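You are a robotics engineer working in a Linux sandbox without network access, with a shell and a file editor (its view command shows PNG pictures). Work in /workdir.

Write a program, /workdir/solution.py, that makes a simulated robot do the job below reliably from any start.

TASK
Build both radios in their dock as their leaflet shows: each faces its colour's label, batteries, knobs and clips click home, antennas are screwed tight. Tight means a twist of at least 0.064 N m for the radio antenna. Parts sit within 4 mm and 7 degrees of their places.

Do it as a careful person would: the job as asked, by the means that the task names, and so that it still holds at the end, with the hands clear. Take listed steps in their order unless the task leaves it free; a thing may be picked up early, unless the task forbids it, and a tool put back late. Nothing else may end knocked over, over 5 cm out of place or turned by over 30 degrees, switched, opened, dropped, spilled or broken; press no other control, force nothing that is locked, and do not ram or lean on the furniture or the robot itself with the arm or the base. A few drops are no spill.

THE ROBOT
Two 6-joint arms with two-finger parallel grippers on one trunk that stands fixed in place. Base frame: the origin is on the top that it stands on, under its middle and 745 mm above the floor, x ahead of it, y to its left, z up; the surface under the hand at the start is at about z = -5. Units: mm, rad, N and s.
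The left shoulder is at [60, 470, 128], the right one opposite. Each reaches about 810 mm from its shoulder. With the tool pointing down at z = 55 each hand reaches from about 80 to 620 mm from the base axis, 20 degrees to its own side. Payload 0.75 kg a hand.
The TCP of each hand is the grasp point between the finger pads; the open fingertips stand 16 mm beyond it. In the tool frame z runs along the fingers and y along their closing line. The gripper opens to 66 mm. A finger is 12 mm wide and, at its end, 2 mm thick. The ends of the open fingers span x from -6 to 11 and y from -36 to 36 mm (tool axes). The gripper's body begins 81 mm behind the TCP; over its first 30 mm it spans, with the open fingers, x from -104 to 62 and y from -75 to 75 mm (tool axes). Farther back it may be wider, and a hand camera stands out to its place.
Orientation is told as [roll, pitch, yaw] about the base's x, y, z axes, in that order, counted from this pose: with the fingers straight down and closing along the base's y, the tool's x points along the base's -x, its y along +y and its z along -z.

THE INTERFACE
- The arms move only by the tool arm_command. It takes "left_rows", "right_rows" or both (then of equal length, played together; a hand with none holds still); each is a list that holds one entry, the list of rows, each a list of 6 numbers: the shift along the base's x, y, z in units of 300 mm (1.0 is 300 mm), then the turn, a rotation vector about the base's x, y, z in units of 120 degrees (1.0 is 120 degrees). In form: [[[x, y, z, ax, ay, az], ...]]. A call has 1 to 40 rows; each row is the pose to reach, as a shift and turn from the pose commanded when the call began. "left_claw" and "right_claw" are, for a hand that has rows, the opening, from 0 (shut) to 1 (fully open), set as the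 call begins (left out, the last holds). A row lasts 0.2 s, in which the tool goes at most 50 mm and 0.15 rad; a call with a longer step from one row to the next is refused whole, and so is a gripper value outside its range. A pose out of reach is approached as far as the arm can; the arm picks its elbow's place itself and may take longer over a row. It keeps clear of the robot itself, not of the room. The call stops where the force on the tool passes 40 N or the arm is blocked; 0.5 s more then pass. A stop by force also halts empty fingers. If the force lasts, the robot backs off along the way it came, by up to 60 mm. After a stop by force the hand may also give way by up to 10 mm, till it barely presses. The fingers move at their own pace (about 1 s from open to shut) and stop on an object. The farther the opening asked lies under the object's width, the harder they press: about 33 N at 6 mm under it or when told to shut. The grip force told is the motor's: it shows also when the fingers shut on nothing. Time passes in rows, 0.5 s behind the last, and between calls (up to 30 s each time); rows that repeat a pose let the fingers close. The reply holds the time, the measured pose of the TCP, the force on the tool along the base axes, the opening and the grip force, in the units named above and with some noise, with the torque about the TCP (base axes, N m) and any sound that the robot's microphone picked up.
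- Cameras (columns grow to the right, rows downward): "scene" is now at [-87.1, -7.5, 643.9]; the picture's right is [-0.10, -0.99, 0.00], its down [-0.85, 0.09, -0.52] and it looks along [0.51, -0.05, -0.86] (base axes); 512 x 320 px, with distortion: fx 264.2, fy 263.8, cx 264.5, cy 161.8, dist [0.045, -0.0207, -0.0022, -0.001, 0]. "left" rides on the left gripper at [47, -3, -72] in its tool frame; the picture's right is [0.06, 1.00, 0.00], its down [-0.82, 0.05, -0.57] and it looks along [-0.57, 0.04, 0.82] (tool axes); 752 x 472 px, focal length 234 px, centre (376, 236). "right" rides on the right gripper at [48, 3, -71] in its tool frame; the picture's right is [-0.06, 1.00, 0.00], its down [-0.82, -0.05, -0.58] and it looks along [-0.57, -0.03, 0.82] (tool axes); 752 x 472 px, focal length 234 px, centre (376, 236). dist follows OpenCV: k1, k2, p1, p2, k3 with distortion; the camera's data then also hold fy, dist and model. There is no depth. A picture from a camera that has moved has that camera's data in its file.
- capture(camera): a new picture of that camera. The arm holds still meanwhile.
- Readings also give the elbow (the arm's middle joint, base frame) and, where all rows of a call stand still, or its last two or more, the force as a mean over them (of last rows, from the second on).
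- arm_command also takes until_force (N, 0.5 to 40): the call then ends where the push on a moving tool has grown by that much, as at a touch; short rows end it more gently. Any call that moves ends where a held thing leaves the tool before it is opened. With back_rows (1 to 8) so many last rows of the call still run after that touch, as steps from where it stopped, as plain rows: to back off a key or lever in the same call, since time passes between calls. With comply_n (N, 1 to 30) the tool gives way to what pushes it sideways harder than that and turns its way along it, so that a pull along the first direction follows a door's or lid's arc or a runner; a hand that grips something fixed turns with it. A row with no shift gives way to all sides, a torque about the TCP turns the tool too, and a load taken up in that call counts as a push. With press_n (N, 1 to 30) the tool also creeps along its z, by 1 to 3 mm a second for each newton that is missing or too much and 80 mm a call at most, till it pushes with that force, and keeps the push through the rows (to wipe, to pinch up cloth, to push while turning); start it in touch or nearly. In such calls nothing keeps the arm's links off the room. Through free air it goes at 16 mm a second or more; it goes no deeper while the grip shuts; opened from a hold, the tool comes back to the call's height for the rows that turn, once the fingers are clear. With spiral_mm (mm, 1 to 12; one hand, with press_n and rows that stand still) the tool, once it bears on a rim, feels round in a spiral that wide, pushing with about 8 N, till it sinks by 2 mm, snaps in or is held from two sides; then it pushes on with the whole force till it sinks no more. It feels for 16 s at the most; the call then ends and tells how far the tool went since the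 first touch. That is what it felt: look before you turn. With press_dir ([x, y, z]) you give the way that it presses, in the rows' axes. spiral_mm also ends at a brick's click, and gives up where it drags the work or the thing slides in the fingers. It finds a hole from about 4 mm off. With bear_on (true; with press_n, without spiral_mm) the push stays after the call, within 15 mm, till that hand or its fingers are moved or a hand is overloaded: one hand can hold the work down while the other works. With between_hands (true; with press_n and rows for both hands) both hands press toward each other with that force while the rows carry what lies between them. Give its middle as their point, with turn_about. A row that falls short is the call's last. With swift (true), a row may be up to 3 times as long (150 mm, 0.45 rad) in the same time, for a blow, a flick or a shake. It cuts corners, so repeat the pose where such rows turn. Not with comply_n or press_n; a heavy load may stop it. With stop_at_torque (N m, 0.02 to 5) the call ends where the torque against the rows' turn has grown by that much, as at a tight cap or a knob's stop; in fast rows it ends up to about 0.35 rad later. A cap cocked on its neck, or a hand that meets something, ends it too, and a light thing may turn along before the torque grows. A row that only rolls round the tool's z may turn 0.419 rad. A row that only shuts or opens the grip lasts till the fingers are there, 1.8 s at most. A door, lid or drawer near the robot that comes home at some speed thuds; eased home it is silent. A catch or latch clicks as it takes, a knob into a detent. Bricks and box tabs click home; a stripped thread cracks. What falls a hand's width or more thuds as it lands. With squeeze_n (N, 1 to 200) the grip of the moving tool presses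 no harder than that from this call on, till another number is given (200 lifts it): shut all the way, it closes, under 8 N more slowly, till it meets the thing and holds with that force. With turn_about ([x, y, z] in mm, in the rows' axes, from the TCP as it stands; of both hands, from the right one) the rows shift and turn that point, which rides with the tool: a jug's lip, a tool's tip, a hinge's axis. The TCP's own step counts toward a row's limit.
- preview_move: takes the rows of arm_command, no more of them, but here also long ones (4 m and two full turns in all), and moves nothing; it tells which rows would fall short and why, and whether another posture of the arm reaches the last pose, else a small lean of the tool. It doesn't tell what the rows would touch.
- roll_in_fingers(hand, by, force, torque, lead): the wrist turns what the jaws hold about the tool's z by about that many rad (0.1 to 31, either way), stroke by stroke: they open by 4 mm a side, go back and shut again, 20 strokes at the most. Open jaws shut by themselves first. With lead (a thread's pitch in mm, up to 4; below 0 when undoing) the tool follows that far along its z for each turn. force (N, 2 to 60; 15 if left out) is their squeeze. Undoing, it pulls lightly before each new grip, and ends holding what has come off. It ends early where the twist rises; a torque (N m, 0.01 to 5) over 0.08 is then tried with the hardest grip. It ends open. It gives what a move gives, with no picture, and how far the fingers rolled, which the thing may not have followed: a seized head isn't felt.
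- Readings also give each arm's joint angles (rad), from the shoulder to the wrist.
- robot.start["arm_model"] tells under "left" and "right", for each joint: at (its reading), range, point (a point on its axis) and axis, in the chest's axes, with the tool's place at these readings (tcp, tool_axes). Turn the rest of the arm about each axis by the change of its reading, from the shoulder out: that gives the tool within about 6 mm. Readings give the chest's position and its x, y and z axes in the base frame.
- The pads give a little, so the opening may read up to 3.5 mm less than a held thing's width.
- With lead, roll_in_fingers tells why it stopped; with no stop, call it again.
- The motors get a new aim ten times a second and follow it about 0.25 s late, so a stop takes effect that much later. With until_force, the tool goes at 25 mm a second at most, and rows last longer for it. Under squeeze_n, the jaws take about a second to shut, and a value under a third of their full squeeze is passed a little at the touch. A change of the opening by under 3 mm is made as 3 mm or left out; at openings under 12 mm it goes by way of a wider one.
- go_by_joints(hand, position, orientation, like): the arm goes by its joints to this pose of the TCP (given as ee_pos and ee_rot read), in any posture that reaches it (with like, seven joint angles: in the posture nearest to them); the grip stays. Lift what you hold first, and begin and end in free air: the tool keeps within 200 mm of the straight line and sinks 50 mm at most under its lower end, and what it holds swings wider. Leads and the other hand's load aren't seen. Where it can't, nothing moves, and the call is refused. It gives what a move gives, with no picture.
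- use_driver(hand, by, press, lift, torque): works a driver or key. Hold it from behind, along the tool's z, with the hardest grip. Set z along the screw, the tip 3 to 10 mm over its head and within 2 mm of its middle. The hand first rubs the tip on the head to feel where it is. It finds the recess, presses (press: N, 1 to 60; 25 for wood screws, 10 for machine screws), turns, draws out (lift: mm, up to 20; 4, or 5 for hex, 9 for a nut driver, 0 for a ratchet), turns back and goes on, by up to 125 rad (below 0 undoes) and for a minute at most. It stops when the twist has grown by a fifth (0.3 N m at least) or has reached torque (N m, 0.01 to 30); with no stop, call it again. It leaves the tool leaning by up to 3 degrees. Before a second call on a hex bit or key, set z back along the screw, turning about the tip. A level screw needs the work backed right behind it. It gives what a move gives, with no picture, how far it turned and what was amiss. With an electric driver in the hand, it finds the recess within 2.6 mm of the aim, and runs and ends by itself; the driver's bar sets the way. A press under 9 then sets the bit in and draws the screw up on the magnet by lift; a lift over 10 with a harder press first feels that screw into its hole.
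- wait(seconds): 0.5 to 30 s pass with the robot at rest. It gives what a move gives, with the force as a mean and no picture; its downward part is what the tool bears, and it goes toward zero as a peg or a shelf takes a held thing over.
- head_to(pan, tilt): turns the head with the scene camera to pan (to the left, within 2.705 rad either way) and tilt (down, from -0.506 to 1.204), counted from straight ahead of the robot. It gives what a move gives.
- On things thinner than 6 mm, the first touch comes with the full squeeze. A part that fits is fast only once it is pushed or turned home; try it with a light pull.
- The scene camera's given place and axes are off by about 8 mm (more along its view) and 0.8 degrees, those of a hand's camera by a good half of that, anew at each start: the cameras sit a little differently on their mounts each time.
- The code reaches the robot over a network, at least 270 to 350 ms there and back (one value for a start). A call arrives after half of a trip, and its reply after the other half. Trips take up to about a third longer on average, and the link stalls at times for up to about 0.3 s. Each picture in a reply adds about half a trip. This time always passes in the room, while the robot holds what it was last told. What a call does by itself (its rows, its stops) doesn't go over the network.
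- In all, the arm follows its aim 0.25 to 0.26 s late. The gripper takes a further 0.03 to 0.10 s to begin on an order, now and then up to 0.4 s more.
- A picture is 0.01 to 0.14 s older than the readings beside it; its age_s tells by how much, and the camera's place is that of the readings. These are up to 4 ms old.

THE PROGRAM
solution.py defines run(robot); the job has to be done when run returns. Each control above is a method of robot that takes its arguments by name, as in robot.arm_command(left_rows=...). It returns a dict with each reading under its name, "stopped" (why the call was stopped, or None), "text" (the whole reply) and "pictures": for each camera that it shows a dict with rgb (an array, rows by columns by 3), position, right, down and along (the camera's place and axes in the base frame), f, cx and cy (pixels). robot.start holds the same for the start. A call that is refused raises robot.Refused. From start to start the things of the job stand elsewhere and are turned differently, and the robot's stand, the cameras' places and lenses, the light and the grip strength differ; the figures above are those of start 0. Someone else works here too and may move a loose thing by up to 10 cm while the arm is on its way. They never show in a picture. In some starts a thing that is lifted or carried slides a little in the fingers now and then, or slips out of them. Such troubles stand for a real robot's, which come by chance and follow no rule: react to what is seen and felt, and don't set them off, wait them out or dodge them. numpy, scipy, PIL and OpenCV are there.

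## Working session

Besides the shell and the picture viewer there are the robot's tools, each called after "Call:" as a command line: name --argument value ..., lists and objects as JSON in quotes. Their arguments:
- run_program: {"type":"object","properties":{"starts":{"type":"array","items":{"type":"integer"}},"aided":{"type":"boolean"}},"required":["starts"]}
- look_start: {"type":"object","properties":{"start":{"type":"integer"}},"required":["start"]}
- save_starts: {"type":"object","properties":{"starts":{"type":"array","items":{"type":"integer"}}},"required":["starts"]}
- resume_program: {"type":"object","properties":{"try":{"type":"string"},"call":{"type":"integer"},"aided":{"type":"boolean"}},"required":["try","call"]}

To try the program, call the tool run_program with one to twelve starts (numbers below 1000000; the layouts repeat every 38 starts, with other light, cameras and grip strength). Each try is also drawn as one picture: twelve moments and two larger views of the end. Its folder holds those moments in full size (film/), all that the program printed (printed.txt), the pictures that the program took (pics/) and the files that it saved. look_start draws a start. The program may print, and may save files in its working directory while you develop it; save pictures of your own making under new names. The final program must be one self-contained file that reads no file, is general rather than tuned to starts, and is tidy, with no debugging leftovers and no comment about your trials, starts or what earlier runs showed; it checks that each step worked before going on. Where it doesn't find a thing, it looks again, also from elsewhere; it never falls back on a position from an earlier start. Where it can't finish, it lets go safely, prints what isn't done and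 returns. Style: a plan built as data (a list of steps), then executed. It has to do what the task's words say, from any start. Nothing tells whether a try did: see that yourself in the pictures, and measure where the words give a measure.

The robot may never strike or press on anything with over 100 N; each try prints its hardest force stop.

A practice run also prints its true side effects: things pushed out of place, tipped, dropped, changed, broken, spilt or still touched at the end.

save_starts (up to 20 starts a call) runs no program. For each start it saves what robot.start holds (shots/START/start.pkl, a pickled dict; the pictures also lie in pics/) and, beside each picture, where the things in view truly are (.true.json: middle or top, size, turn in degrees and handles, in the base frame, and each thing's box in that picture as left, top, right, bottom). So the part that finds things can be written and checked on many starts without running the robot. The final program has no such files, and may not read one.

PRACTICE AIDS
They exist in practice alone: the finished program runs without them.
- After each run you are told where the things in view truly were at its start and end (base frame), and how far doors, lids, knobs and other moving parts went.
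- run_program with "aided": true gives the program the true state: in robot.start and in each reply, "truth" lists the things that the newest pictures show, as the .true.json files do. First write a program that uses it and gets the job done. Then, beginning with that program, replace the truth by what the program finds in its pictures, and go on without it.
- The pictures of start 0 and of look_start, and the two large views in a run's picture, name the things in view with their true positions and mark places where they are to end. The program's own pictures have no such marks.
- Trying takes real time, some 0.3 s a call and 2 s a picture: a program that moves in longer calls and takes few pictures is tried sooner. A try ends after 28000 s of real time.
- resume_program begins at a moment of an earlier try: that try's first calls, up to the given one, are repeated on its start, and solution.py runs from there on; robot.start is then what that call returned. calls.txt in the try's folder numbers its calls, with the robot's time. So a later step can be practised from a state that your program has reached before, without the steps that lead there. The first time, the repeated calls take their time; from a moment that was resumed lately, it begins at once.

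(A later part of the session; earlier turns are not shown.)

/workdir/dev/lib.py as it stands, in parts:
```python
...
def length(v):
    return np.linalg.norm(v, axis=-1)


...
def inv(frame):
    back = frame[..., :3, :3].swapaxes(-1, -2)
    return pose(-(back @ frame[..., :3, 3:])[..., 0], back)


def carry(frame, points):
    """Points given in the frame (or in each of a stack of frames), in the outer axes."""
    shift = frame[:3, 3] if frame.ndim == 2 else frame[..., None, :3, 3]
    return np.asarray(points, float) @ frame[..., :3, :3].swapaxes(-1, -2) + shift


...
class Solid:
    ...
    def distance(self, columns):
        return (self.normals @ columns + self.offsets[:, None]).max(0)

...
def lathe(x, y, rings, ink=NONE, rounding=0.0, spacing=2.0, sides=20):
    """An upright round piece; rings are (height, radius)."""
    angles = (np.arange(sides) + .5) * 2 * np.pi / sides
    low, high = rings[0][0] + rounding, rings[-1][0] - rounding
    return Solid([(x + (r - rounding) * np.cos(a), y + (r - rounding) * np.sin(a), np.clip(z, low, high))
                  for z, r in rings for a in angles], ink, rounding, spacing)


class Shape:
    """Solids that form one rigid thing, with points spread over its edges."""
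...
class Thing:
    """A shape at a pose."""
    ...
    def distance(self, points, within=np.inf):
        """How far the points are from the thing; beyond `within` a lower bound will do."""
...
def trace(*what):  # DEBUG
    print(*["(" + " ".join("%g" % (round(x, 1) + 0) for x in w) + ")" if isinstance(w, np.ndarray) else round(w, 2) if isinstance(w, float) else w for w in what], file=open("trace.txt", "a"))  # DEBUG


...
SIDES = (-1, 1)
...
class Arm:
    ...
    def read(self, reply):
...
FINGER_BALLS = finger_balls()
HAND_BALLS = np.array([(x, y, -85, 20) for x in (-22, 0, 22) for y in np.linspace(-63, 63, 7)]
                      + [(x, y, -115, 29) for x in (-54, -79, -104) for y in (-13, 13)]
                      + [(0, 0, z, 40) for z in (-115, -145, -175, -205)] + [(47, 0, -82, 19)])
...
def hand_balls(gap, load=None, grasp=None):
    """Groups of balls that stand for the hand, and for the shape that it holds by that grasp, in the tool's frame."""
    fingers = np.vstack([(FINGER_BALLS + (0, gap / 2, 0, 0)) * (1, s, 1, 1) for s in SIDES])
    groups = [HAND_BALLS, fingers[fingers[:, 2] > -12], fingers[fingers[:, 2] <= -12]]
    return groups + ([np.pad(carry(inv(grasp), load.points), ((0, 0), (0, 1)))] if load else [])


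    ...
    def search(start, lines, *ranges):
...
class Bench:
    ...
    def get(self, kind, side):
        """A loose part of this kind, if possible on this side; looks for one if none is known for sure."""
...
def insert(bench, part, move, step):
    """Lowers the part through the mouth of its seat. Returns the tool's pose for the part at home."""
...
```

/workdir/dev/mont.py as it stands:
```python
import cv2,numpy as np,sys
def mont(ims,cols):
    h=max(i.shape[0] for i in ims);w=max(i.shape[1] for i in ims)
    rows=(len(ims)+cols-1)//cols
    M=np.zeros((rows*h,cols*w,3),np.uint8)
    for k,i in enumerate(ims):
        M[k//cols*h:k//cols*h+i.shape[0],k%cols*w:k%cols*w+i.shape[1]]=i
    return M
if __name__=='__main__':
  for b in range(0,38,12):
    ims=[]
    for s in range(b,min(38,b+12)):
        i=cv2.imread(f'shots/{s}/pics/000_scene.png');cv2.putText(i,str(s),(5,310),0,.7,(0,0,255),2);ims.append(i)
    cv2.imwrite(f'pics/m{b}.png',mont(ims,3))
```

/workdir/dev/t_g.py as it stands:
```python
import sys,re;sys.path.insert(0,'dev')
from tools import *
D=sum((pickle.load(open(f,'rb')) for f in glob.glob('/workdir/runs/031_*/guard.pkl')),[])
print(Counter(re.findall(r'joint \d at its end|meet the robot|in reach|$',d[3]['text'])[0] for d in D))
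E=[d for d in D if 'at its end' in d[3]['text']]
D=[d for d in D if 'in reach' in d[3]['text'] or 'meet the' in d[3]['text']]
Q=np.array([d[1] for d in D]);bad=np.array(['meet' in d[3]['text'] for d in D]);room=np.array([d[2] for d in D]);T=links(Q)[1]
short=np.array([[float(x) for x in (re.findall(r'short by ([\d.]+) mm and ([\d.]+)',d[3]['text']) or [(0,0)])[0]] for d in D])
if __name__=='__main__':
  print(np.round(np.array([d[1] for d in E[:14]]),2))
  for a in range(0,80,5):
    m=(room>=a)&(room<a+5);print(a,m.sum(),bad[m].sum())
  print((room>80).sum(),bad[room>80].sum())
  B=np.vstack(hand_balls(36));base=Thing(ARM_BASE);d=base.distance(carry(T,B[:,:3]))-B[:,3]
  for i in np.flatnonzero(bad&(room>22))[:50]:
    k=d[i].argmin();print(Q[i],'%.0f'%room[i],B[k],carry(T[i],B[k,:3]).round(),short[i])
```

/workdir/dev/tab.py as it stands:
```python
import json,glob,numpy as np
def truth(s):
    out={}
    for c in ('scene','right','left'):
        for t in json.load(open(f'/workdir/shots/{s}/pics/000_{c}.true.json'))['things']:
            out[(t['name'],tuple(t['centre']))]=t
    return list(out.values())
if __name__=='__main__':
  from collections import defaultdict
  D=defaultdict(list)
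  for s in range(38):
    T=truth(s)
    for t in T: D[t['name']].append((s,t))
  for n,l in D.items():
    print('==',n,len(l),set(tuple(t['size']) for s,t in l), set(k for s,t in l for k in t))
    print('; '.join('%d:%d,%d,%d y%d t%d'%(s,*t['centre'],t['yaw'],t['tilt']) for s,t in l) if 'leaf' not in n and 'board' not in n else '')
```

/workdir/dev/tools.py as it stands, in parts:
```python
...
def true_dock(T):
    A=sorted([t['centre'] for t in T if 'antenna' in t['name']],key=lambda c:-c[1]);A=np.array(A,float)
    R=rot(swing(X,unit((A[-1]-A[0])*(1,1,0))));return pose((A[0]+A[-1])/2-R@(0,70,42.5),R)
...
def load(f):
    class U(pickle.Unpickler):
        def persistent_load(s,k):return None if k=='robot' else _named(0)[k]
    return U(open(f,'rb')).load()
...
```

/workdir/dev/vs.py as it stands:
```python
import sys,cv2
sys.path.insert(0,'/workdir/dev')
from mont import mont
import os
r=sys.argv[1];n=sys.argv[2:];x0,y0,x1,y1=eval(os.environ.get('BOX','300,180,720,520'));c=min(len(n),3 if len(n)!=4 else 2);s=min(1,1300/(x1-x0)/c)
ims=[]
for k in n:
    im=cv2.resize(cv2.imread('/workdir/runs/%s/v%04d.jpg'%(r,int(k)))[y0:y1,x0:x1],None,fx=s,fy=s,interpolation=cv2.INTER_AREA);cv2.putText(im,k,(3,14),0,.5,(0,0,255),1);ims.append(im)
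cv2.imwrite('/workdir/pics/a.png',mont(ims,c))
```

```bash
cd /workdir && cat > /tmp/t.py <<'E'
import sys;sys.path.insert(0,'dev')
from t_g import *
from scipy.optimize import minimize
ok=(short[:,1]<.5)&(room<40);T,Q,bad,room,short=T[ok],Q[ok],bad[ok],room[ok],short[ok]
FB=FINGER_BALLS[np.isin(FINGER_BALLS[:,2],(16,0,-15,-36,-52))]
def model(p):
    gap,r,z,r2,ex,ry,rx,rr,rz,zb,exc=p
    F=np.vstack([(FB[:,:3]+(0,gap/2,0))*(1,s,1) for s in SIDES])
    Hh=np.array([(x,y,rz) for x in (-rx,rx) for y in np.linspace(-ry,ry,9)])
    Bp=np.vstack([F,Hh,HAND_BALLS[21:,:3]]);rad=np.r_[[ex]*len(F),[rr]*len(Hh),HAND_BALLS[21:,3]+exc]
    P=carry(T,Bp);R=length(P[...,:2]);H=P[...,2]
    cyl=lambda r,z:np.hypot(np.maximum(R-r,0),np.maximum(H-z,0))+np.minimum(np.maximum(R-r,H-z),0)
    bx=np.max([P[...,0]-104,np.abs(P[...,1])-104,H-zb],0)
    return (np.min([cyl(r,z),cyl(r2,45),bx],0)-rad).min(1)
def loss(p):
    m=model(p);return np.minimum(np.logaddexp(0,np.where(bad,m,-m)/1.5),4).sum()
for p0 in ([36,78,-47,58,15,63,22,30,-85,-107,10],[66,78,-47,50,12,63,22,30,-85,-107,10]):
    r=minimize(loss,p0,method='Powell',options=dict(maxfev=1500,xtol=.05));print(r.x,r.fun,((model(r.x)<0)!=bad).sum(),np.sort(model(r.x)[bad])[-10:])
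E
python /tmp/t.py
```

```text
Counter({'in reach': 1982, 'meet the robot': 308, 'joint 6 at its end': 299, '': 6, 'joint 4 at its end': 5})
[  35.35   97.19  -52.39   51.81   12.66   73.17   14.4    18.9   -79.57 -467.93    3.37] 144.95806266649595 60 [ 3.61  3.96  4.12  4.3   4.44  4.83  5.08  5.78  6.58 10.63]
[  36.19   99.17  -47.45   13.69    9.4    73.44   13.6    16.02  -82.37 -328.1     0.14] 147.255328801529 59 [3.86 4.11 4.47 5.1  5.46 5.51 5.75 7.07 7.34 9.85]
```

```bash
cd /workdir && cat > /tmp/t.py <<'E'
import sys;sys.path.insert(0,'dev')
from t_g import *
ok=(short[:,1]<.5)&(room<45);T,Q,bad,room,short=T[ok],Q[ok],bad[ok],room[ok],short[ok]
B=np.vstack(hand_balls(36));P=carry(T,B[:,:3])
for r,z,r2 in itertools.product((104,108,112),(-41,-37),(58,66,72)):
    G=Thing(Shape(lathe(0,0,[(-160,r),(z,r)],rounding=12,spacing=30),lathe(0,0,[(-100,r2),(70,r2)],rounding=12,spacing=30)))
    d=(G.distance(P)-B[:,3]).min(1)
    print(r,z,r2,'missed',(bad&(d>1)).sum(),'lost',(~bad&(d<1)).sum(),np.sort(d[bad])[-8:].round())
E
python /tmp/t.py
```

```text
Counter({'in reach': 1982, 'meet the robot': 308, 'joint 6 at its end': 299, '': 6, 'joint 4 at its end': 5})
104 -41 58 missed 46 lost 103 [ 7.  7.  7.  8. 10. 11. 11. 11.]
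104 -41 66 missed 39 lost 132 [ 7.  7.  7.  8. 10. 11. 11. 11.]
104 -41 72 missed 37 lost 150 [ 7.  7.  7.  8. 10. 11. 11. 11.]
104 -37 58 missed 35 lost 121 [ 7.  7.  7.  8. 10. 10. 11. 11.]
104 -37 66 missed 32 lost 146 [ 7.  7.  7.  8. 10. 10. 11. 11.]
104 -37 72 missed 30 lost 163 [ 7.  7.  7.  8. 10. 10. 11. 11.]
108 -41 58 missed 17 lost 142 [3. 3. 4. 4. 6. 7. 7. 7.]
108 -41 66 missed 15 lost 166 [3. 3. 4. 4. 6. 7. 7. 7.]
108 -41 72 missed 13 lost 182 [3. 3. 4. 4. 6. 7. 7. 7.]
108 -37 58 missed 10 lost 166 [3. 3. 4. 4. 6. 7. 7. 7.]
108 -37 66 missed 10 lost 185 [3. 3. 4. 4. 6. 7. 7. 7.]
108 -37 72 missed 10 lost 200 [3. 3. 4. 4. 6. 7. 7. 7.]
112 -41 58 missed 4 lost 210 [-0. -0. -0.  1.  3.  3.  3.  4.]
112 -41 66 missed 4 lost 227 [-1. -0. -0.  1.  3.  3.  3.  4.]
112 -41 72 missed 4 lost 243 [-1. -0. -0.  1.  3.  3.  3.  4.]
112 -37 58 missed 4 lost 237 [-1. -1. -0.  1.  3.  3.  3.  4.]
112 -37 66 missed 4 lost 250 [-1. -1. -0.  1.  3.  3.  3.  4.]
112 -37 72 missed 4 lost 264 [-1. -1. -0.  1.  3.  3.  3.  4.]
```

```bash
cd /workdir && cat dev/t_slip.py; cat > dev/t_slip2.py <<'E'
from tools import *
import os
for run in sorted(os.listdir('/workdir/runs')):
    if run[:3]<sys.argv[1] or not os.path.exists(f'/workdir/runs/{run}/log.pkls'):continue
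    f=open(f'/workdir/runs/{run}/log.pkls','rb');n=-1;held={};D=None;tot=0;ng=0;prev=None
    while f.peek(1):
        try:k,kw,o=pickle.load(f)
        except Exception:break
        n+=1
        if D is None and o.get('truth'):
            try:D=true_dock(truth(int(run.split('start')[1])%38))
            except Exception:pass
        if 'left_finger_gap' not in o:continue
        for h in('left','right'):
            c=kw.get(h+'_claw')
            if c==0 and kw.get('squeeze_n')==200 and o[h+'_finger_gap']>5:held[h]=(o['time_s'],o[h+'_finger_gap'],np.array(o[h+'_ee_pos']),n);ng+=1
            elif h in held and c:tot+=o['time_s']-held.pop(h)[0]
            elif h in held and ('left the tool' in str(o.get('stopped')) or o[h+'_finger_gap']<held[h][1]-5):
                t,g,p,m=held.pop(h);print(' ',run,'#%d'%n,'calls',n-m,'width %.0f'%g,'after %.1f..%.1f s'%(prev['time_s']-t,o['time_s']-t),'from',carry(inv(D),p).round() if D is not None else p,'at',carry(inv(D),o[h+'_ee_pos']).round() if D is not None else o[h+'_ee_pos'],'grip no',ng)
        prev=o
    print(run,'held %.0f s in %d grips'%(tot,ng))
E
cd dev; python t_slip2.py 025
```

```text
from tools import *
for run in sys.argv[1:]:
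    L=read_log(run);D=true_dock([t for n,kw,o in L[:60] for t in o.get('truth') or []])
    for i,(n,kw,o) in enumerate(L):
        if 'left the tool' in str(o.get('stopped')):
            h='left' if 'left_rows' in kw else 'right';R=np.array(kw[h+'_rows'][0]);p=[x[2] for x in L[:i] if x[0]=='arm_command'][-1]
            P=carry(inv(D),np.array(p[h+'_ee_pos'])+R[:,:3]*300);k=int(o['stopped'].split()[3])
            print(run,i,'row',k,'of',len(R),'dt %.1f'%(o['time_s']-p['time_s']),'t',o['time_s'],'at',carry(inv(D),o[h+'_ee_pos']).round(),'gap',o[h+'_finger_gap'],p[h+'_finger_force']);print(P[::3].round().astype(int).tolist())
029_start0 held 606 s in 27 grips
  029_start1 #61 calls 2 width 56 after 1.6..4.1 s from [-143.  164.   17.] at [-144.  164.   56.] grip no 1
  029_start1 #171 calls 3 width 47 after 3.6..10.0 s from [-202.  -26.   19.] at [-195.  -72.  151.] grip no 6
  029_start1 #250 calls 3 width 47 after 3.5..9.2 s from [-286.   14.   22.] at [-49. 105. 293.] grip no 10
029_start1 held 156 s in 10 grips
029_start2 held 469 s in 21 grips
  029_start3 #210 calls 3 width 13 after 3.4..5.9 s from [-210.  -12.   19.] at [-202.  -19.  169.] grip no 9
029_start3 held 475 s in 24 grips
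029_start4 held 443 s in 19 grips
029_start6 held 490 s in 22 grips
029_start7 held 607 s in 26 grips
029_start8 held 545 s in 24 grips
030_start13 held 553 s in 27 grips
030_start15 held 604 s in 26 grips
030_start16 held 38 s in 2 grips
  030_start20 #169 calls 2 width 47 after 1.7..4.3 s from [-158.   -3.   76.] at [-159.   -2.  119.] grip no 6
  030_start20 #184 calls 3 width 47 after 3.5..12.6 s from [116.  92.  23.] at [211. -58.  67.] grip no 7
030_start20 held 562 s in 25 grips
030_start26 held 402 s in 19 grips
030_start29 held 375 s in 17 grips
  030_start34 #134 calls 3 width 47 after 3.5..9.0 s from [-179.  -18.   79.] at [-51.  71. 193.] grip no 5
030_start34 held 572 s in 27 grips
  030_start36 #79 calls 2 width 21 after 1.6..4.1 s from [ 190. -109.   89.] at [ 193. -109.  134.] grip no 2
030_start36 held 58 s in 3 grips
```

```bash
cd /workdir && grep -v 'stops so far: [0-9]*, the hardest at [0-9]* N$' runs/030_start36/trace.txt | sed -n '30,75p' | cut -c1-170; echo; grep -n -B14 -A22 thud runs/030_start15/trace.txt | cut -c1-150
```

```text
  #73 blue body 0.97 true (204.3 -96.1 -0.5) err (-0.1 -0.1 1) tilt 0/1
  confirm 0.73 104.7 
  gripped 21.4 (1.1 0 -0.7 -0.1 0 0)
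  [79 arm_command] stopped in row 5 (right hand): the held thing left the tool; the commanded pose is now the measured one
! the right arm was stopped in row 5 (right hand): the held thing left the tool; the commanded pose is now the measured one
!! the right arm was stopped in row 5 (right hand): the held thing left the tool; the commanded pose is now the measured one
  found blue body (203.2 -89 59.6) 0.58/0.85 tilt 1 err 1.2
== blue body 1 right 5.37 last (0 0 1) lean [1, 0] (22, 34, 0.0)
  #94 blue body 0.96 true (203.6 -88.1 -0.5) err (0 -0.5 1.2) tilt 0/0
  confirm 0.72 105.15 
  gripped 21.4 (0.4 0 -0.7 -0.1 -0.4 0)
  #102 blue body 0.90 moved (0.5 -0.1 -0.6 -0.8 0 -0.2) true (50.1 -3.2 66.5) err (-0.2 -0.8 1.4) tilt 1/1
  #104 blue body 0.93 moved (0.1 0.1 -0.1 -0.2 -0.1 0) true (48 1.3 46.5) err (-0.8 -0.7 1.1) tilt 1/0
  entered (-0.9 0.6 21.3) (1.7 7.9 13.8)
  entered (-3.1 0.3 20) (2.7 9.6 16.8)
trim 5 (2.1 0.4 -2) (0.2 -0.1 0.1)
  entered (-3 0 19.2) (1.9 7.6 9.5)
  entered (-4.5 0.3 18.8) (0.5 3.3 8.2)
  lowered (-9.3 0.3 15.6 0.3 2.8 0.3) (3.5 11 20.5)
  #124 blue body 0.33 true (34.1 0.7 26.5) err (15.9 -0.7 -6.5) tilt 25/0
! the blue body does not sit in the dock
!! the blue body does not sit in the dock
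== blue body 1 right 5.69 last (0 0 1) lean [0, 0] (22, 34, 0.0)
  #126 blue body 0.49 true (34.1 1.1 26.5) err (15.8 0.3 -6.5) tilt 25/0
  confirm 0.5 94.42 
trim 5 (0.1 -1.5 -4) (0.2 -2 0.5)
  [135 arm_command] stops so far: 1, the hardest at 43 N | stopped in row 3 (right hand): the force on the tool passed its limit at 43 N (the readings are from after the 
! the right arm was stopped in row 3 (right hand): the force on the tool passed its limit at 43 N (the readings are from after the stop); the commanded pose is now the me
!! the right arm was stopped in row 3 (right hand): the force on the tool passed its limit at 43 N (the readings are from after the stop); the commanded pose is now the m
== blue body 1 right 5.67 last (0 0 1) lean [0, 0] (22, 34, 0.0)
  #140 blue body 0.35 true (33.2 1.4 26.5) err (16.4 0.8 -6.5) tilt 24/1
  confirm 0.5 95.68 
! the blue body is not where it was
!! the blue body is not where it was
!! no blue body was found
FAILED 1 no blue body was found
peak MB 431 cpu 81.44

140-trim 4 (0.4 0 -0.4) (0.1 -0.4 0)
141-  gripped 13.2 (-0.8 0 0.3 0.2 -0.3 0)
142-  #326 grey knob 0.93 moved (0.4 -0.1 6.8 0.1 2.4 0) true (-51.9 -9.7 165.5) err (1.9 -1.3 -4.9) tilt 0/3
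143-  #326 yellow body 0.89 true (-50.5 0 20.5) err (-0.4 -0.1 -0.5) tilt 0/1
144-  #328 grey knob 1.00 moved (0.1 0 1.1 0 0.6 0) true (-52.8 -10.4 143.5) err (2.1 -0.3 -4.4) tilt 2/1
145-  #328 yellow body 0.88 true (-50.4 -0.2 20.5) err (-0.6 -0.2 -0.5) tilt 0/1
146-  entered (-0.6 0.9 4.1) (3.7 -7.7 5.9)
147-  lowered (-0.7 0.8 4.1 0 -0.4 0.1) (2.2 -4 12.7)
148-  pressed 12 0 (-0.7 0.7 4.1 -0.5 -0.8 0.2) (3.3 -3.1 13)
149-  pressed 20 0 (-1.4 0.1 3.3 -1.1 -0.6 0.4) (2.1 -1.4 19.3)
150-  pressed 28 0 (-2 0 2.8 -1.6 -0.4 0.7) (2.2 1 26.3)
151-  pressed 30 0 (-1.7 0.7 2.7 -2.1 -0.2 1.1) (1.3 5.1 28.2)
152-  pressed 32 0 (-1 0.7 2.5 -2 0.1 1) (2.5 3.7 32.2)
153-  pressed 34 0 (-0.4 0.8 2.4 -2.3 0.1 1.3) (3 2.9 34.2)
154:  [341 arm_command] heard: thud
155-  pressed 12 0 (0.1 -2.3 -11.8 -1.3 1.5 0.1) (0.8 -0.1 2.6)
156-  pressed 20 0 (0 -1.8 -14.2 -1.9 1.8 0.2) (-2 4.7 8.9)
157-  pressed 28 0 (0.1 -1.6 -14.3 -2.5 1.7 0.2) (1.7 -1.2 18.1)
158-  pressed 30 0 (0.1 -1.5 -14.3 -2.9 1.8 0.2) (-0.6 4.4 19.8)
159-  pressed 32 0 (0 -1.5 -14.2 -3.1 1.8 0.1) (0.3 -0.6 22.5)
160-  pressed 34 0 (0.1 -1.4 -14.3 -3.6 1.6 0.1) (-1.2 4 22.7)
161-  pressed 12 0 (-1 -2.7 -0.4 -0.6 -0.1 0.3) (4.1 -5.7 12.7)
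162-  pressed 20 0 (-0.9 -2.4 -0.4 -1.3 -0.1 0.3) (1 0.9 17.8)
163-  pressed 28 0 (-0.8 -2.2 -0.5 -1.9 -0.1 0.3) (0.7 1.6 24.6)
164-  pressed 30 0 (-0.6 -1.9 -0.5 -2.5 0.2 0.3) (0.5 2.7 26.4)
165-  pressed 32 0 (-0.3 -1.6 -0.3 -2.7 0.2 0.3) (-3.3 7.7 27.3)
166-  pressed 34 0 (0.4 -0.9 -0.8 -2.7 0.2 0.4) (0.4 1.4 32.8)
167-! the grey knob did not click home
168-!! the grey knob did not click home
169-== grey knob -1 left 9.39 last (0 0 1) lean [2, 1] (14.8, 26.8, 0.0)
170-  #373 grey knob 0.62 true (-64.2 80.5 -3.5) err (9.7 -91.3 136.1) tilt 90/2
171-  confirm 0.43 29.7 -0.75
172-! the grey knob is not where it was
173-!! the grey knob is not where it was
174-  found grey knob (-64.7 80.9 8) 0.79/0.94 tilt 91 hole 0.00 err 0.7
175-  found grey knob (-209.3 -126.9 -2.7) 0.73/0.92 tilt 91 hole -0.01 err 0.7
176-  found grey knob (-209.1 -126.9 -2.2) 0.70/0.91 tilt 92 hole -0.14 err 0.6
```

```bash
cd /workdir && grep -c 'pressed 34 0' runs/029_*/trace.txt runs/030_*/trace.txt | grep -v ':0'; for k in body battery 'grey knob' 'red knob' clip antenna; do echo "== $k"; cat runs/029_*/trace.txt runs/030_*/trace.txt | awk -v k="$k" '/^==/{on=index($0,k)&&index($0,"last"); if(on)printf "| "} on&&/entered/{gsub(/[()]/,"");printf "%s/%d ",$4,$7} on&&/lowered/{gsub(/[()]/,"");printf "L%s ",$4}'; echo; done; BOX=380,250,620,470 python dev/vs.py 030_start15 326 328
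```

```text
runs/030_start15/trace.txt:3
== body
| 15.7/0 L0.7 | 18.5/0 L0.9 | 14.8/1 L1.8 | 13.9/0 L0.9 | 14.1/1 L0.9 | 12.3/0 L0.5 | 14.7/1 L1 | 15/1 L1.5 | 14.9/1 L0.6 | 16.7/1 L0.1 | 15.7/1 L0.1 | 18.2/1 L0.4 | 16.2/0 L1 | 13.6/2 L0.5 | 12/1 L0.8 | 13.8/0 L1.4 | 12.9/2 L0.8 | 13.1/1 L0.9 | 16/1 L0.6 | 19.9/6 15.1/1 L0.9 | 15.5/1 L1 | 9.6/-1 L1.1 | 14.6/1 L6.3 | 15.7/2 L1.4 | 13.9/1 L0.4 | 15.8/0 L1.1 | 14.6/0 L0.5 | 15.4/1 L0.9 | 20.2/14 14.9/0 L0.9 | 13.3/1 L1 | 11.2/0 L0.7 | | 21.3/13 20/16 19.2/9 18.8/8 L15.6 | | 
== battery
| 52.6/0 L12.8 | 35.2/1 L4.6 | 48.4/0 L11.6 | 50.8/2 L10.4 | 50.9/0 L4 | 53.6/1 L10.7 | 49.4/2 L13.4 | 53.4/2 L14.6 | 51.8/0 L11.2 | 52.6/2 L12.4 | 50.3/3 L14.2 | 53.5/1 L13.2 | 49.3/0 L12.2 | 51.6/1 L12.4 | 47.9/-1 L12.1 | 52.1/2 L12.2 | 52.7/1 L11.7 | 53.7/1 L4 | 52/1 L11.1 | 51.3/1 L12.6 | | 59.4/2 57.7/2 57.4/2 55/1 L17.1 | 53.7/1 L3.2 | 54.1/0 L11.8 | 52.2/0 L11.8 | 54/1 L12.4 | 52.9/0 L10.8 | | 52.1/1 L11.7 | 50.3/1 L9 
== grey knob
| 1.5/1 L0.8 | | 3.8/3 L0.7 | 3/3 L0.3 | 2.4/8 L2.2 | 1.7/4 L1.3 | 6/12 6.4/12 1.2/2 L-0.4 | 0.9/1 L0.7 | 1.1/3 L0.6 | 1.6/2 L1.4 | 1.3/4 L1.1 | 0.6/1 L0.5 | 2.2/3 L0.8 | | 6.6/3 3.3/3 L2.4 | 1.9/1 L0.8 | 8.1/16 0.8/13 L0.8 | 0.8/4 L0.8 | 4.1/5 L4.1 | | 7/9 7.1/12 4.1/3 L0.2 | 4.7/3 L1.5 | 7.2/4 7.3/8 0/10 L0.1 | 0.8/2 L0.5 | 0.3/7 L0.2 | 0.6/6 L0.4 | 2.4/0 L0.7 | 2.3/3 L0.8 | 1.1/5 L0.9 | 4.5/3 L1.7 
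== red knob
| 1.7/2 L1.5 | 6.3/4 4.2/1 L1.5 | 1.5/0 L1.2 | 6.4/13 6.4/14 6.3/14 6.4/11 -0.4/7 L-0.4 | 0.6/5 L0.4 | 1.8/1 L1.6 | 1.3/4 L1 | 3.7/2 L0.3 | 2.9/1 L2.4 | 2.1/2 L0.2 | 5.4/3 2.1/2 L1.9 | 1/6 L1 | 2.6/1 L0.9 | 1.1/10 L1.1 | 0.4/4 L0.2 | | 0.4/11 L0.5 | 8.5/14 8.5/12 2.2/5 L2 | 1.2/3 L1.1 | 1.9/9 L1.8 | 1.7/10 L1.4 | 1.1/3 L1.1 | 0.8/9 L0.8 | 0.6/9 L0.4 | 5.5/2 3.4/2 L0.9 | 1/3 L0.9 | 1.4/9 L1.5 
== clip
| 1.7/1 L1.6 | 1.7/5 L1.6 | 3.1/1 L1.3 | 1.7/5 L1.7 | 1.5/6 L1.3 | 4.3/1 2.2/0 L0.7 | 2.7/0 L1.3 | 2/1 L1.5 | 4.9/8 4.7/11 2.6/3 L0.5 | 1.8/1 L1.3 | 2.6/1 L1.5 | 2.3/3 L1.8 | 3.1/2 L1.5 | 6.1/2 6.2/2 1.6/5 L1.6 | 1.2/11 L1.1 | 1.4/2 L1.2 | 1.8/3 L1.7 | 4.4/2 1.8/1 L1.4 | 5.3/1 2.8/1 L1.4 | 1.7/3 L1.8 | 3.3/2 L2 | 1.5/1 L1.4 | 1.1/2 L0.9 
== antenna
| 7.2/11 2.5/6 L2.5 | 7.7/7 7.2/13 3.1/7 L3 | 2.1/3 L1.9 | 3.5/1 L1.4 | 4.6/2 L1.5 | 3.4/5 L3.2 | 7.4/8 7.3/7 4.4/3 L2.3 | 2.7/1 L2.3 | 2.3/5 L-0.8 | 1.8/8 L1.8 | 4.3/0 L3 | 4/2 L2.9 | 6.1/6 2.1/2 L1.6 | 7.1/6 7.2/12 4.7/0 L2 | 7.2/11 1.9/11 L1.9 | 2.3/1 L1.6 | 2.7/2 L2.5 | 2.1/2 L0.9 | 5.4/1 L3.3 | 2.8/3 L2.7 | 4.1/3 L1.8 | 7.7/6 7.7/12 7.8/8 8/15 7.7/9 7.8/16 7.5/6 3/2 L2.9 
```

View /workdir/pics/a.png

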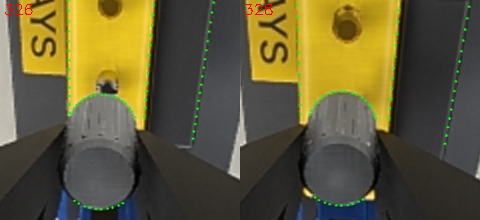

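```bash
cd /workdir && cat > dev/t_inhand.py <<'E'
import re,glob,sys,numpy as np
R={}
for f in sorted(sum((glob.glob('/workdir/runs/%s_*/trace.txt'%r) for r in sys.argv[1:]),[])):
    on=None
    for l in open(f):
        if l.startswith('=='):on=' '.join(l.split()[1:3]).rstrip(' -1') if 'last' in l else None;mz=0;n=0
        m=re.search(r'#(\d+) (.*) ([\d.]+) moved \((.*?)\) true.*err \((.*?)\)',l)
        if on and m:
            mv,er=(np.array(m[k].split(),float) for k in(4,5));mz+=mv[2];n+=1
            if n==2:R.setdefault(on.split()[-1] if 'body' in on else on,[]).append((np.hypot(*er[:2]),mz,mz+er[2]))
for k,v in R.items():print(k,'(lateral err: est slide/true slide)',' '.join('%.1f:%.0f/%.0f'%x for x in sorted(v)))
E
python dev/t_inhand.py 029 030
```

```text
body (lateral err: est slide/true slide) 0.1:-3/-1 0.2:-3/-1 0.3:-1/0 0.3:-3/-2 0.4:0/1 0.4:-1/0 0.4:-1/1 0.5:-1/-1 0.5:8/8 0.6:-0/2 0.6:-3/-1 0.6:-1/-1 0.6:-3/-3 0.6:-2/-0 0.7:-1/0 0.7:-0/-1 0.7:0/1 0.7:-2/-1 0.7:-1/0 0.7:-1/0 0.7:-1/-0 0.8:-1/-1 0.8:-1/0 0.8:-0/1 0.8:-1/-1 0.8:-1/-0 0.9:0/1 0.9:0/0 1.0:0/1 1.0:6/8 1.1:-1/0 1.4:5/6
battery (lateral err: est slide/true slide) 0.1:-2/-1 0.1:-1/0 0.2:-2/-2 0.2:-2/-2 0.2:-0/-1 0.2:-1/-1 0.3:0/0 0.5:4/5 0.5:-1/0 0.5:0/1 0.5:-2/-1 0.6:-1/-0 0.6:-2/-2 0.6:-2/-2 0.6:5/6 0.6:-2/-1 0.7:-4/-4 0.7:-0/-0 0.8:-1/-0 0.8:-1/-1 0.8:-1/-1 0.9:-3/-3 0.9:-2/-1 1.1:-0/-0 1.3:-1/-0 1.3:-1/-0 1.6:-2/-1 1.7:-1/-1
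grey knob (lateral err: est slide/true slide) 0.1:-0/-0 0.2:0/-1 0.3:0/-1 0.4:0/0 0.4:-0/-1 0.5:-1/-2 0.6:0/-0 0.6:0/-1 0.6:1/-0 0.6:-0/-1 0.6:0/-1 0.7:-1/-1 0.7:0/0 0.8:-0/-0 0.8:1/-1 0.8:0/-1 0.8:0/-0 0.8:0/-1 0.9:-0/-1 0.9:0/0 1.0:-1/-0 1.3:1/0 1.4:1/-1 1.5:-1/-1 1.9:-2/-2 2.0:-1/-0 2.1:8/4
red knob (lateral err: est slide/true slide) 0.1:0/-1 0.2:-1/-1 0.2:0/-0 0.3:0/0 0.4:0/0 0.5:-2/0 0.5:-1/-1 0.5:-1/-0 0.6:0/0 0.7:1/0 0.7:-0/-1 0.7:-0/-2 0.7:-0/-0 0.8:-0/-1 0.9:-0/-1 0.9:1/-1 0.9:-0/-1 1.0:-1/-1 1.0:-0/-1 1.0:0/-0 1.1:0/0 1.1:-0/-1 1.1:0/-1 1.2:-2/-1 1.3:0/1 1.4:-1/-2
clip (lateral err: est slide/true slide) 0.1:-1/-1 0.2:-2/-2 0.2:-1/-1 0.2:-0/-1 0.2:-1/0 0.2:-0/-0 0.3:-1/0 0.3:-1/-2 0.3:0/0 0.3:-0/-0 0.4:-0/-1 0.5:-1/-0 0.5:-0/-1 0.6:-0/-1 0.7:-1/-1 0.7:2/2 0.8:-1/0 0.8:-1/-2 0.9:-1/0 0.9:-0/-2 0.9:-0/-2 1.2:-1/1 1.4:-1/-1
antenna (lateral err: est slide/true slide) 0.1:-0/-1 0.1:-2/-2 0.1:-2/-2 0.4:-0/-2 0.5:-2/-2 0.7:-1/-1 0.7:-0/-1 0.7:1/-0 0.7:-1/-2 0.7:-1/-1 0.8:-4/-4 0.8:0/-2 0.9:-1/-1 1.0:-1/-2 1.0:-1/-2 1.0:-1/-1 1.0:-1/-2 1.2:3/-1 1.3:-1/-2 1.3:0/1 1.9:-0/-1 2.0:-2/-2
```

```bash
cd /workdir && cat > dev/t_conf.py <<'E'
import re,glob,sys,numpy as np
R={}
for f in sorted(sum((glob.glob('/workdir/runs/%s_*/trace.txt'%r) for r in sys.argv[1:]),[])):
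    L=open(f).read().split('\n')
    for l,c in zip(L,L[1:]):
        m=re.search(r'#(\d+) (.*) ([\d.]+) true.*err \((.*?)\)',l)
        if m and 'confirm' in c:R.setdefault(m[2].replace('yellow ','').replace('blue ',''),[]).append((float(m[3]),float(c.split()[1]),float(c.split()[2]),np.linalg.norm(np.array(m[4].split(),float))))
for k,v in R.items():
    print(k,len(v),'by share',' '.join('%.2f/%.2f/%.0f:%.1f'%x for x in sorted(v)[:8]),'\n   by contrast',' '.join('%.2f/%.2f/%.0f:%.1f'%x for x in sorted(v,key=lambda x:x[1])[:5]),'\n   by err',' '.join('%.2f/%.2f/%.0f:%.1f'%x for x in sorted(v,key=lambda x:-x[3])[:6]))
E
python dev/t_conf.py 029 030; grep -h -E '^!!' runs/029_*/trace.txt runs/030_*/trace.txt | cut -c1-70 | sed 's/[0-9]\+/N/g' | sort | uniq -c
```

```text
body 52 by share 0.35/0.50/96:17.7 0.45/0.46/142:4.1 0.49/0.50/94:17.1 0.68/0.69/121:4.3 0.70/0.63/118:5.4 0.76/0.63/124:0.5 0.82/0.64/126:1.6 0.83/0.76/115:1.8 
   by contrast 0.45/0.46/142:4.1 0.49/0.50/94:17.1 0.35/0.50/96:17.7 0.76/0.63/124:0.5 0.70/0.63/118:5.4 
   by err 0.35/0.50/96:17.7 0.49/0.50/94:17.1 0.70/0.63/118:5.4 0.68/0.69/121:4.3 0.45/0.46/142:4.1 0.94/0.86/291:2.7
battery 104 by share 0.75/0.50/150:0.9 0.76/0.50/145:0.9 0.76/0.52/149:0.9 0.76/0.54/150:1.3 0.76/0.78/145:1.1 0.77/0.52/148:1.3 0.77/0.52/148:1.1 0.77/0.52/150:1.4 
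   by contrast 0.76/0.50/145:0.9 0.75/0.50/150:0.9 0.77/0.52/148:1.3 0.77/0.52/148:1.1 0.77/0.52/150:1.4 
   by err 0.98/0.89/30:2.3 0.82/0.61/154:2.0 1.00/0.92/211:1.8 1.00/0.89/155:1.6 1.00/0.88/201:1.6 0.98/0.93/182:1.5
grey knob 83 by share 0.62/0.43/30:164.2 0.66/0.60/29:2.6 0.68/0.77/36:1.6 0.71/0.84/37:0.9 0.73/0.72/34:2.1 0.78/0.55/25:1.6 0.78/0.80/29:1.1 0.79/0.72/37:0.3 
   by contrast 0.62/0.43/30:164.2 0.78/0.55/25:1.6 0.66/0.60/29:2.6 0.92/0.67/29:0.5 0.90/0.70/29:0.8 
   by err 0.62/0.43/30:164.2 0.66/0.60/29:2.6 0.89/0.81/34:2.4 0.91/0.82/35:2.3 0.73/0.72/34:2.1 0.85/0.80/33:2.0
red knob 41 by share 0.64/0.62/28:1.6 0.68/0.64/26:0.5 0.68/0.81/24:1.9 0.75/0.71/25:0.9 0.80/0.73/29:0.5 0.82/0.70/25:0.4 0.83/0.72/28:1.5 0.90/0.66/28:0.7 
   by contrast 0.64/0.62/28:1.6 0.68/0.64/26:0.5 0.97/0.66/27:0.5 0.90/0.66/28:0.7 0.93/0.69/26:1.1 
   by err 0.68/0.81/24:1.9 1.00/0.90/28:1.8 1.00/0.93/28:1.7 1.00/0.92/26:1.7 1.00/0.83/28:1.6 0.64/0.62/28:1.6
clip 70 by share 0.10/0.33/59:3.2 0.44/0.54/86:2.7 0.47/0.58/91:1.6 0.56/0.89/53:2.1 0.74/0.82/57:1.3 0.85/0.84/79:1.9 0.88/0.96/50:0.7 0.90/0.86/59:0.7 
   by contrast 0.10/0.33/59:3.2 0.44/0.54/86:2.7 0.47/0.58/91:1.6 0.94/0.69/44:1.2 1.00/0.71/99:1.6 
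   by err 0.10/0.33/59:3.2 0.44/0.54/86:2.7 0.56/0.89/53:2.1 1.00/0.88/54:2.1 0.85/0.84/79:1.9 1.00/0.71/99:1.6
antenna 23 by share 0.65/0.89/46:2.2 0.67/0.95/49:2.7 0.71/0.79/51:0.5 0.76/0.86/42:1.4 0.83/0.89/43:0.8 0.84/0.93/42:0.7 0.85/0.92/48:0.5 0.85/0.94/48:1.1 
   by contrast 0.71/0.79/51:0.5 0.87/0.85/60:1.5 0.76/0.86/42:1.4 0.87/0.89/47:0.4 0.65/0.89/46:2.2 
   by err 0.67/0.95/49:2.7 0.65/0.89/46:2.2 0.89/0.93/46:1.7 0.87/0.91/41:1.6 0.87/0.85/60:1.5 0.76/0.86/42:1.4
      4 !! no battery was found
      1 !! no blue body was found
      2 !! no free way for the left arm
      1 !! the battery did not click home
      1 !! the blue body does not sit in the dock
      1 !! the blue body is not where it was
      1 !! the clip is not where it was
      1 !! the fingers did not get to the battery
      6 !! the fingers did not get to the clip
      2 !! the fingers did not get to the red knob
      1 !! the grey knob did not click home
      2 !! the grey knob is not where it was
      2 !! the grey knob lies the other way round
      2 !! the left arm was stopped in row N (left hand): the force on the too
      3 !! the left arm was stopped in row N (left hand): the held thing left
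      3 !! the left arm was stopped in row N (left hand): the held thing left 
      1 !! the red knob lies the other way round
      1 !! the right arm was stopped in row N (right hand): the force on the t
      1 !! the right arm was stopped in row N (right hand): the held thing le
      1 !! the right arm was stopped in row N (right hand): the held thing lef
```

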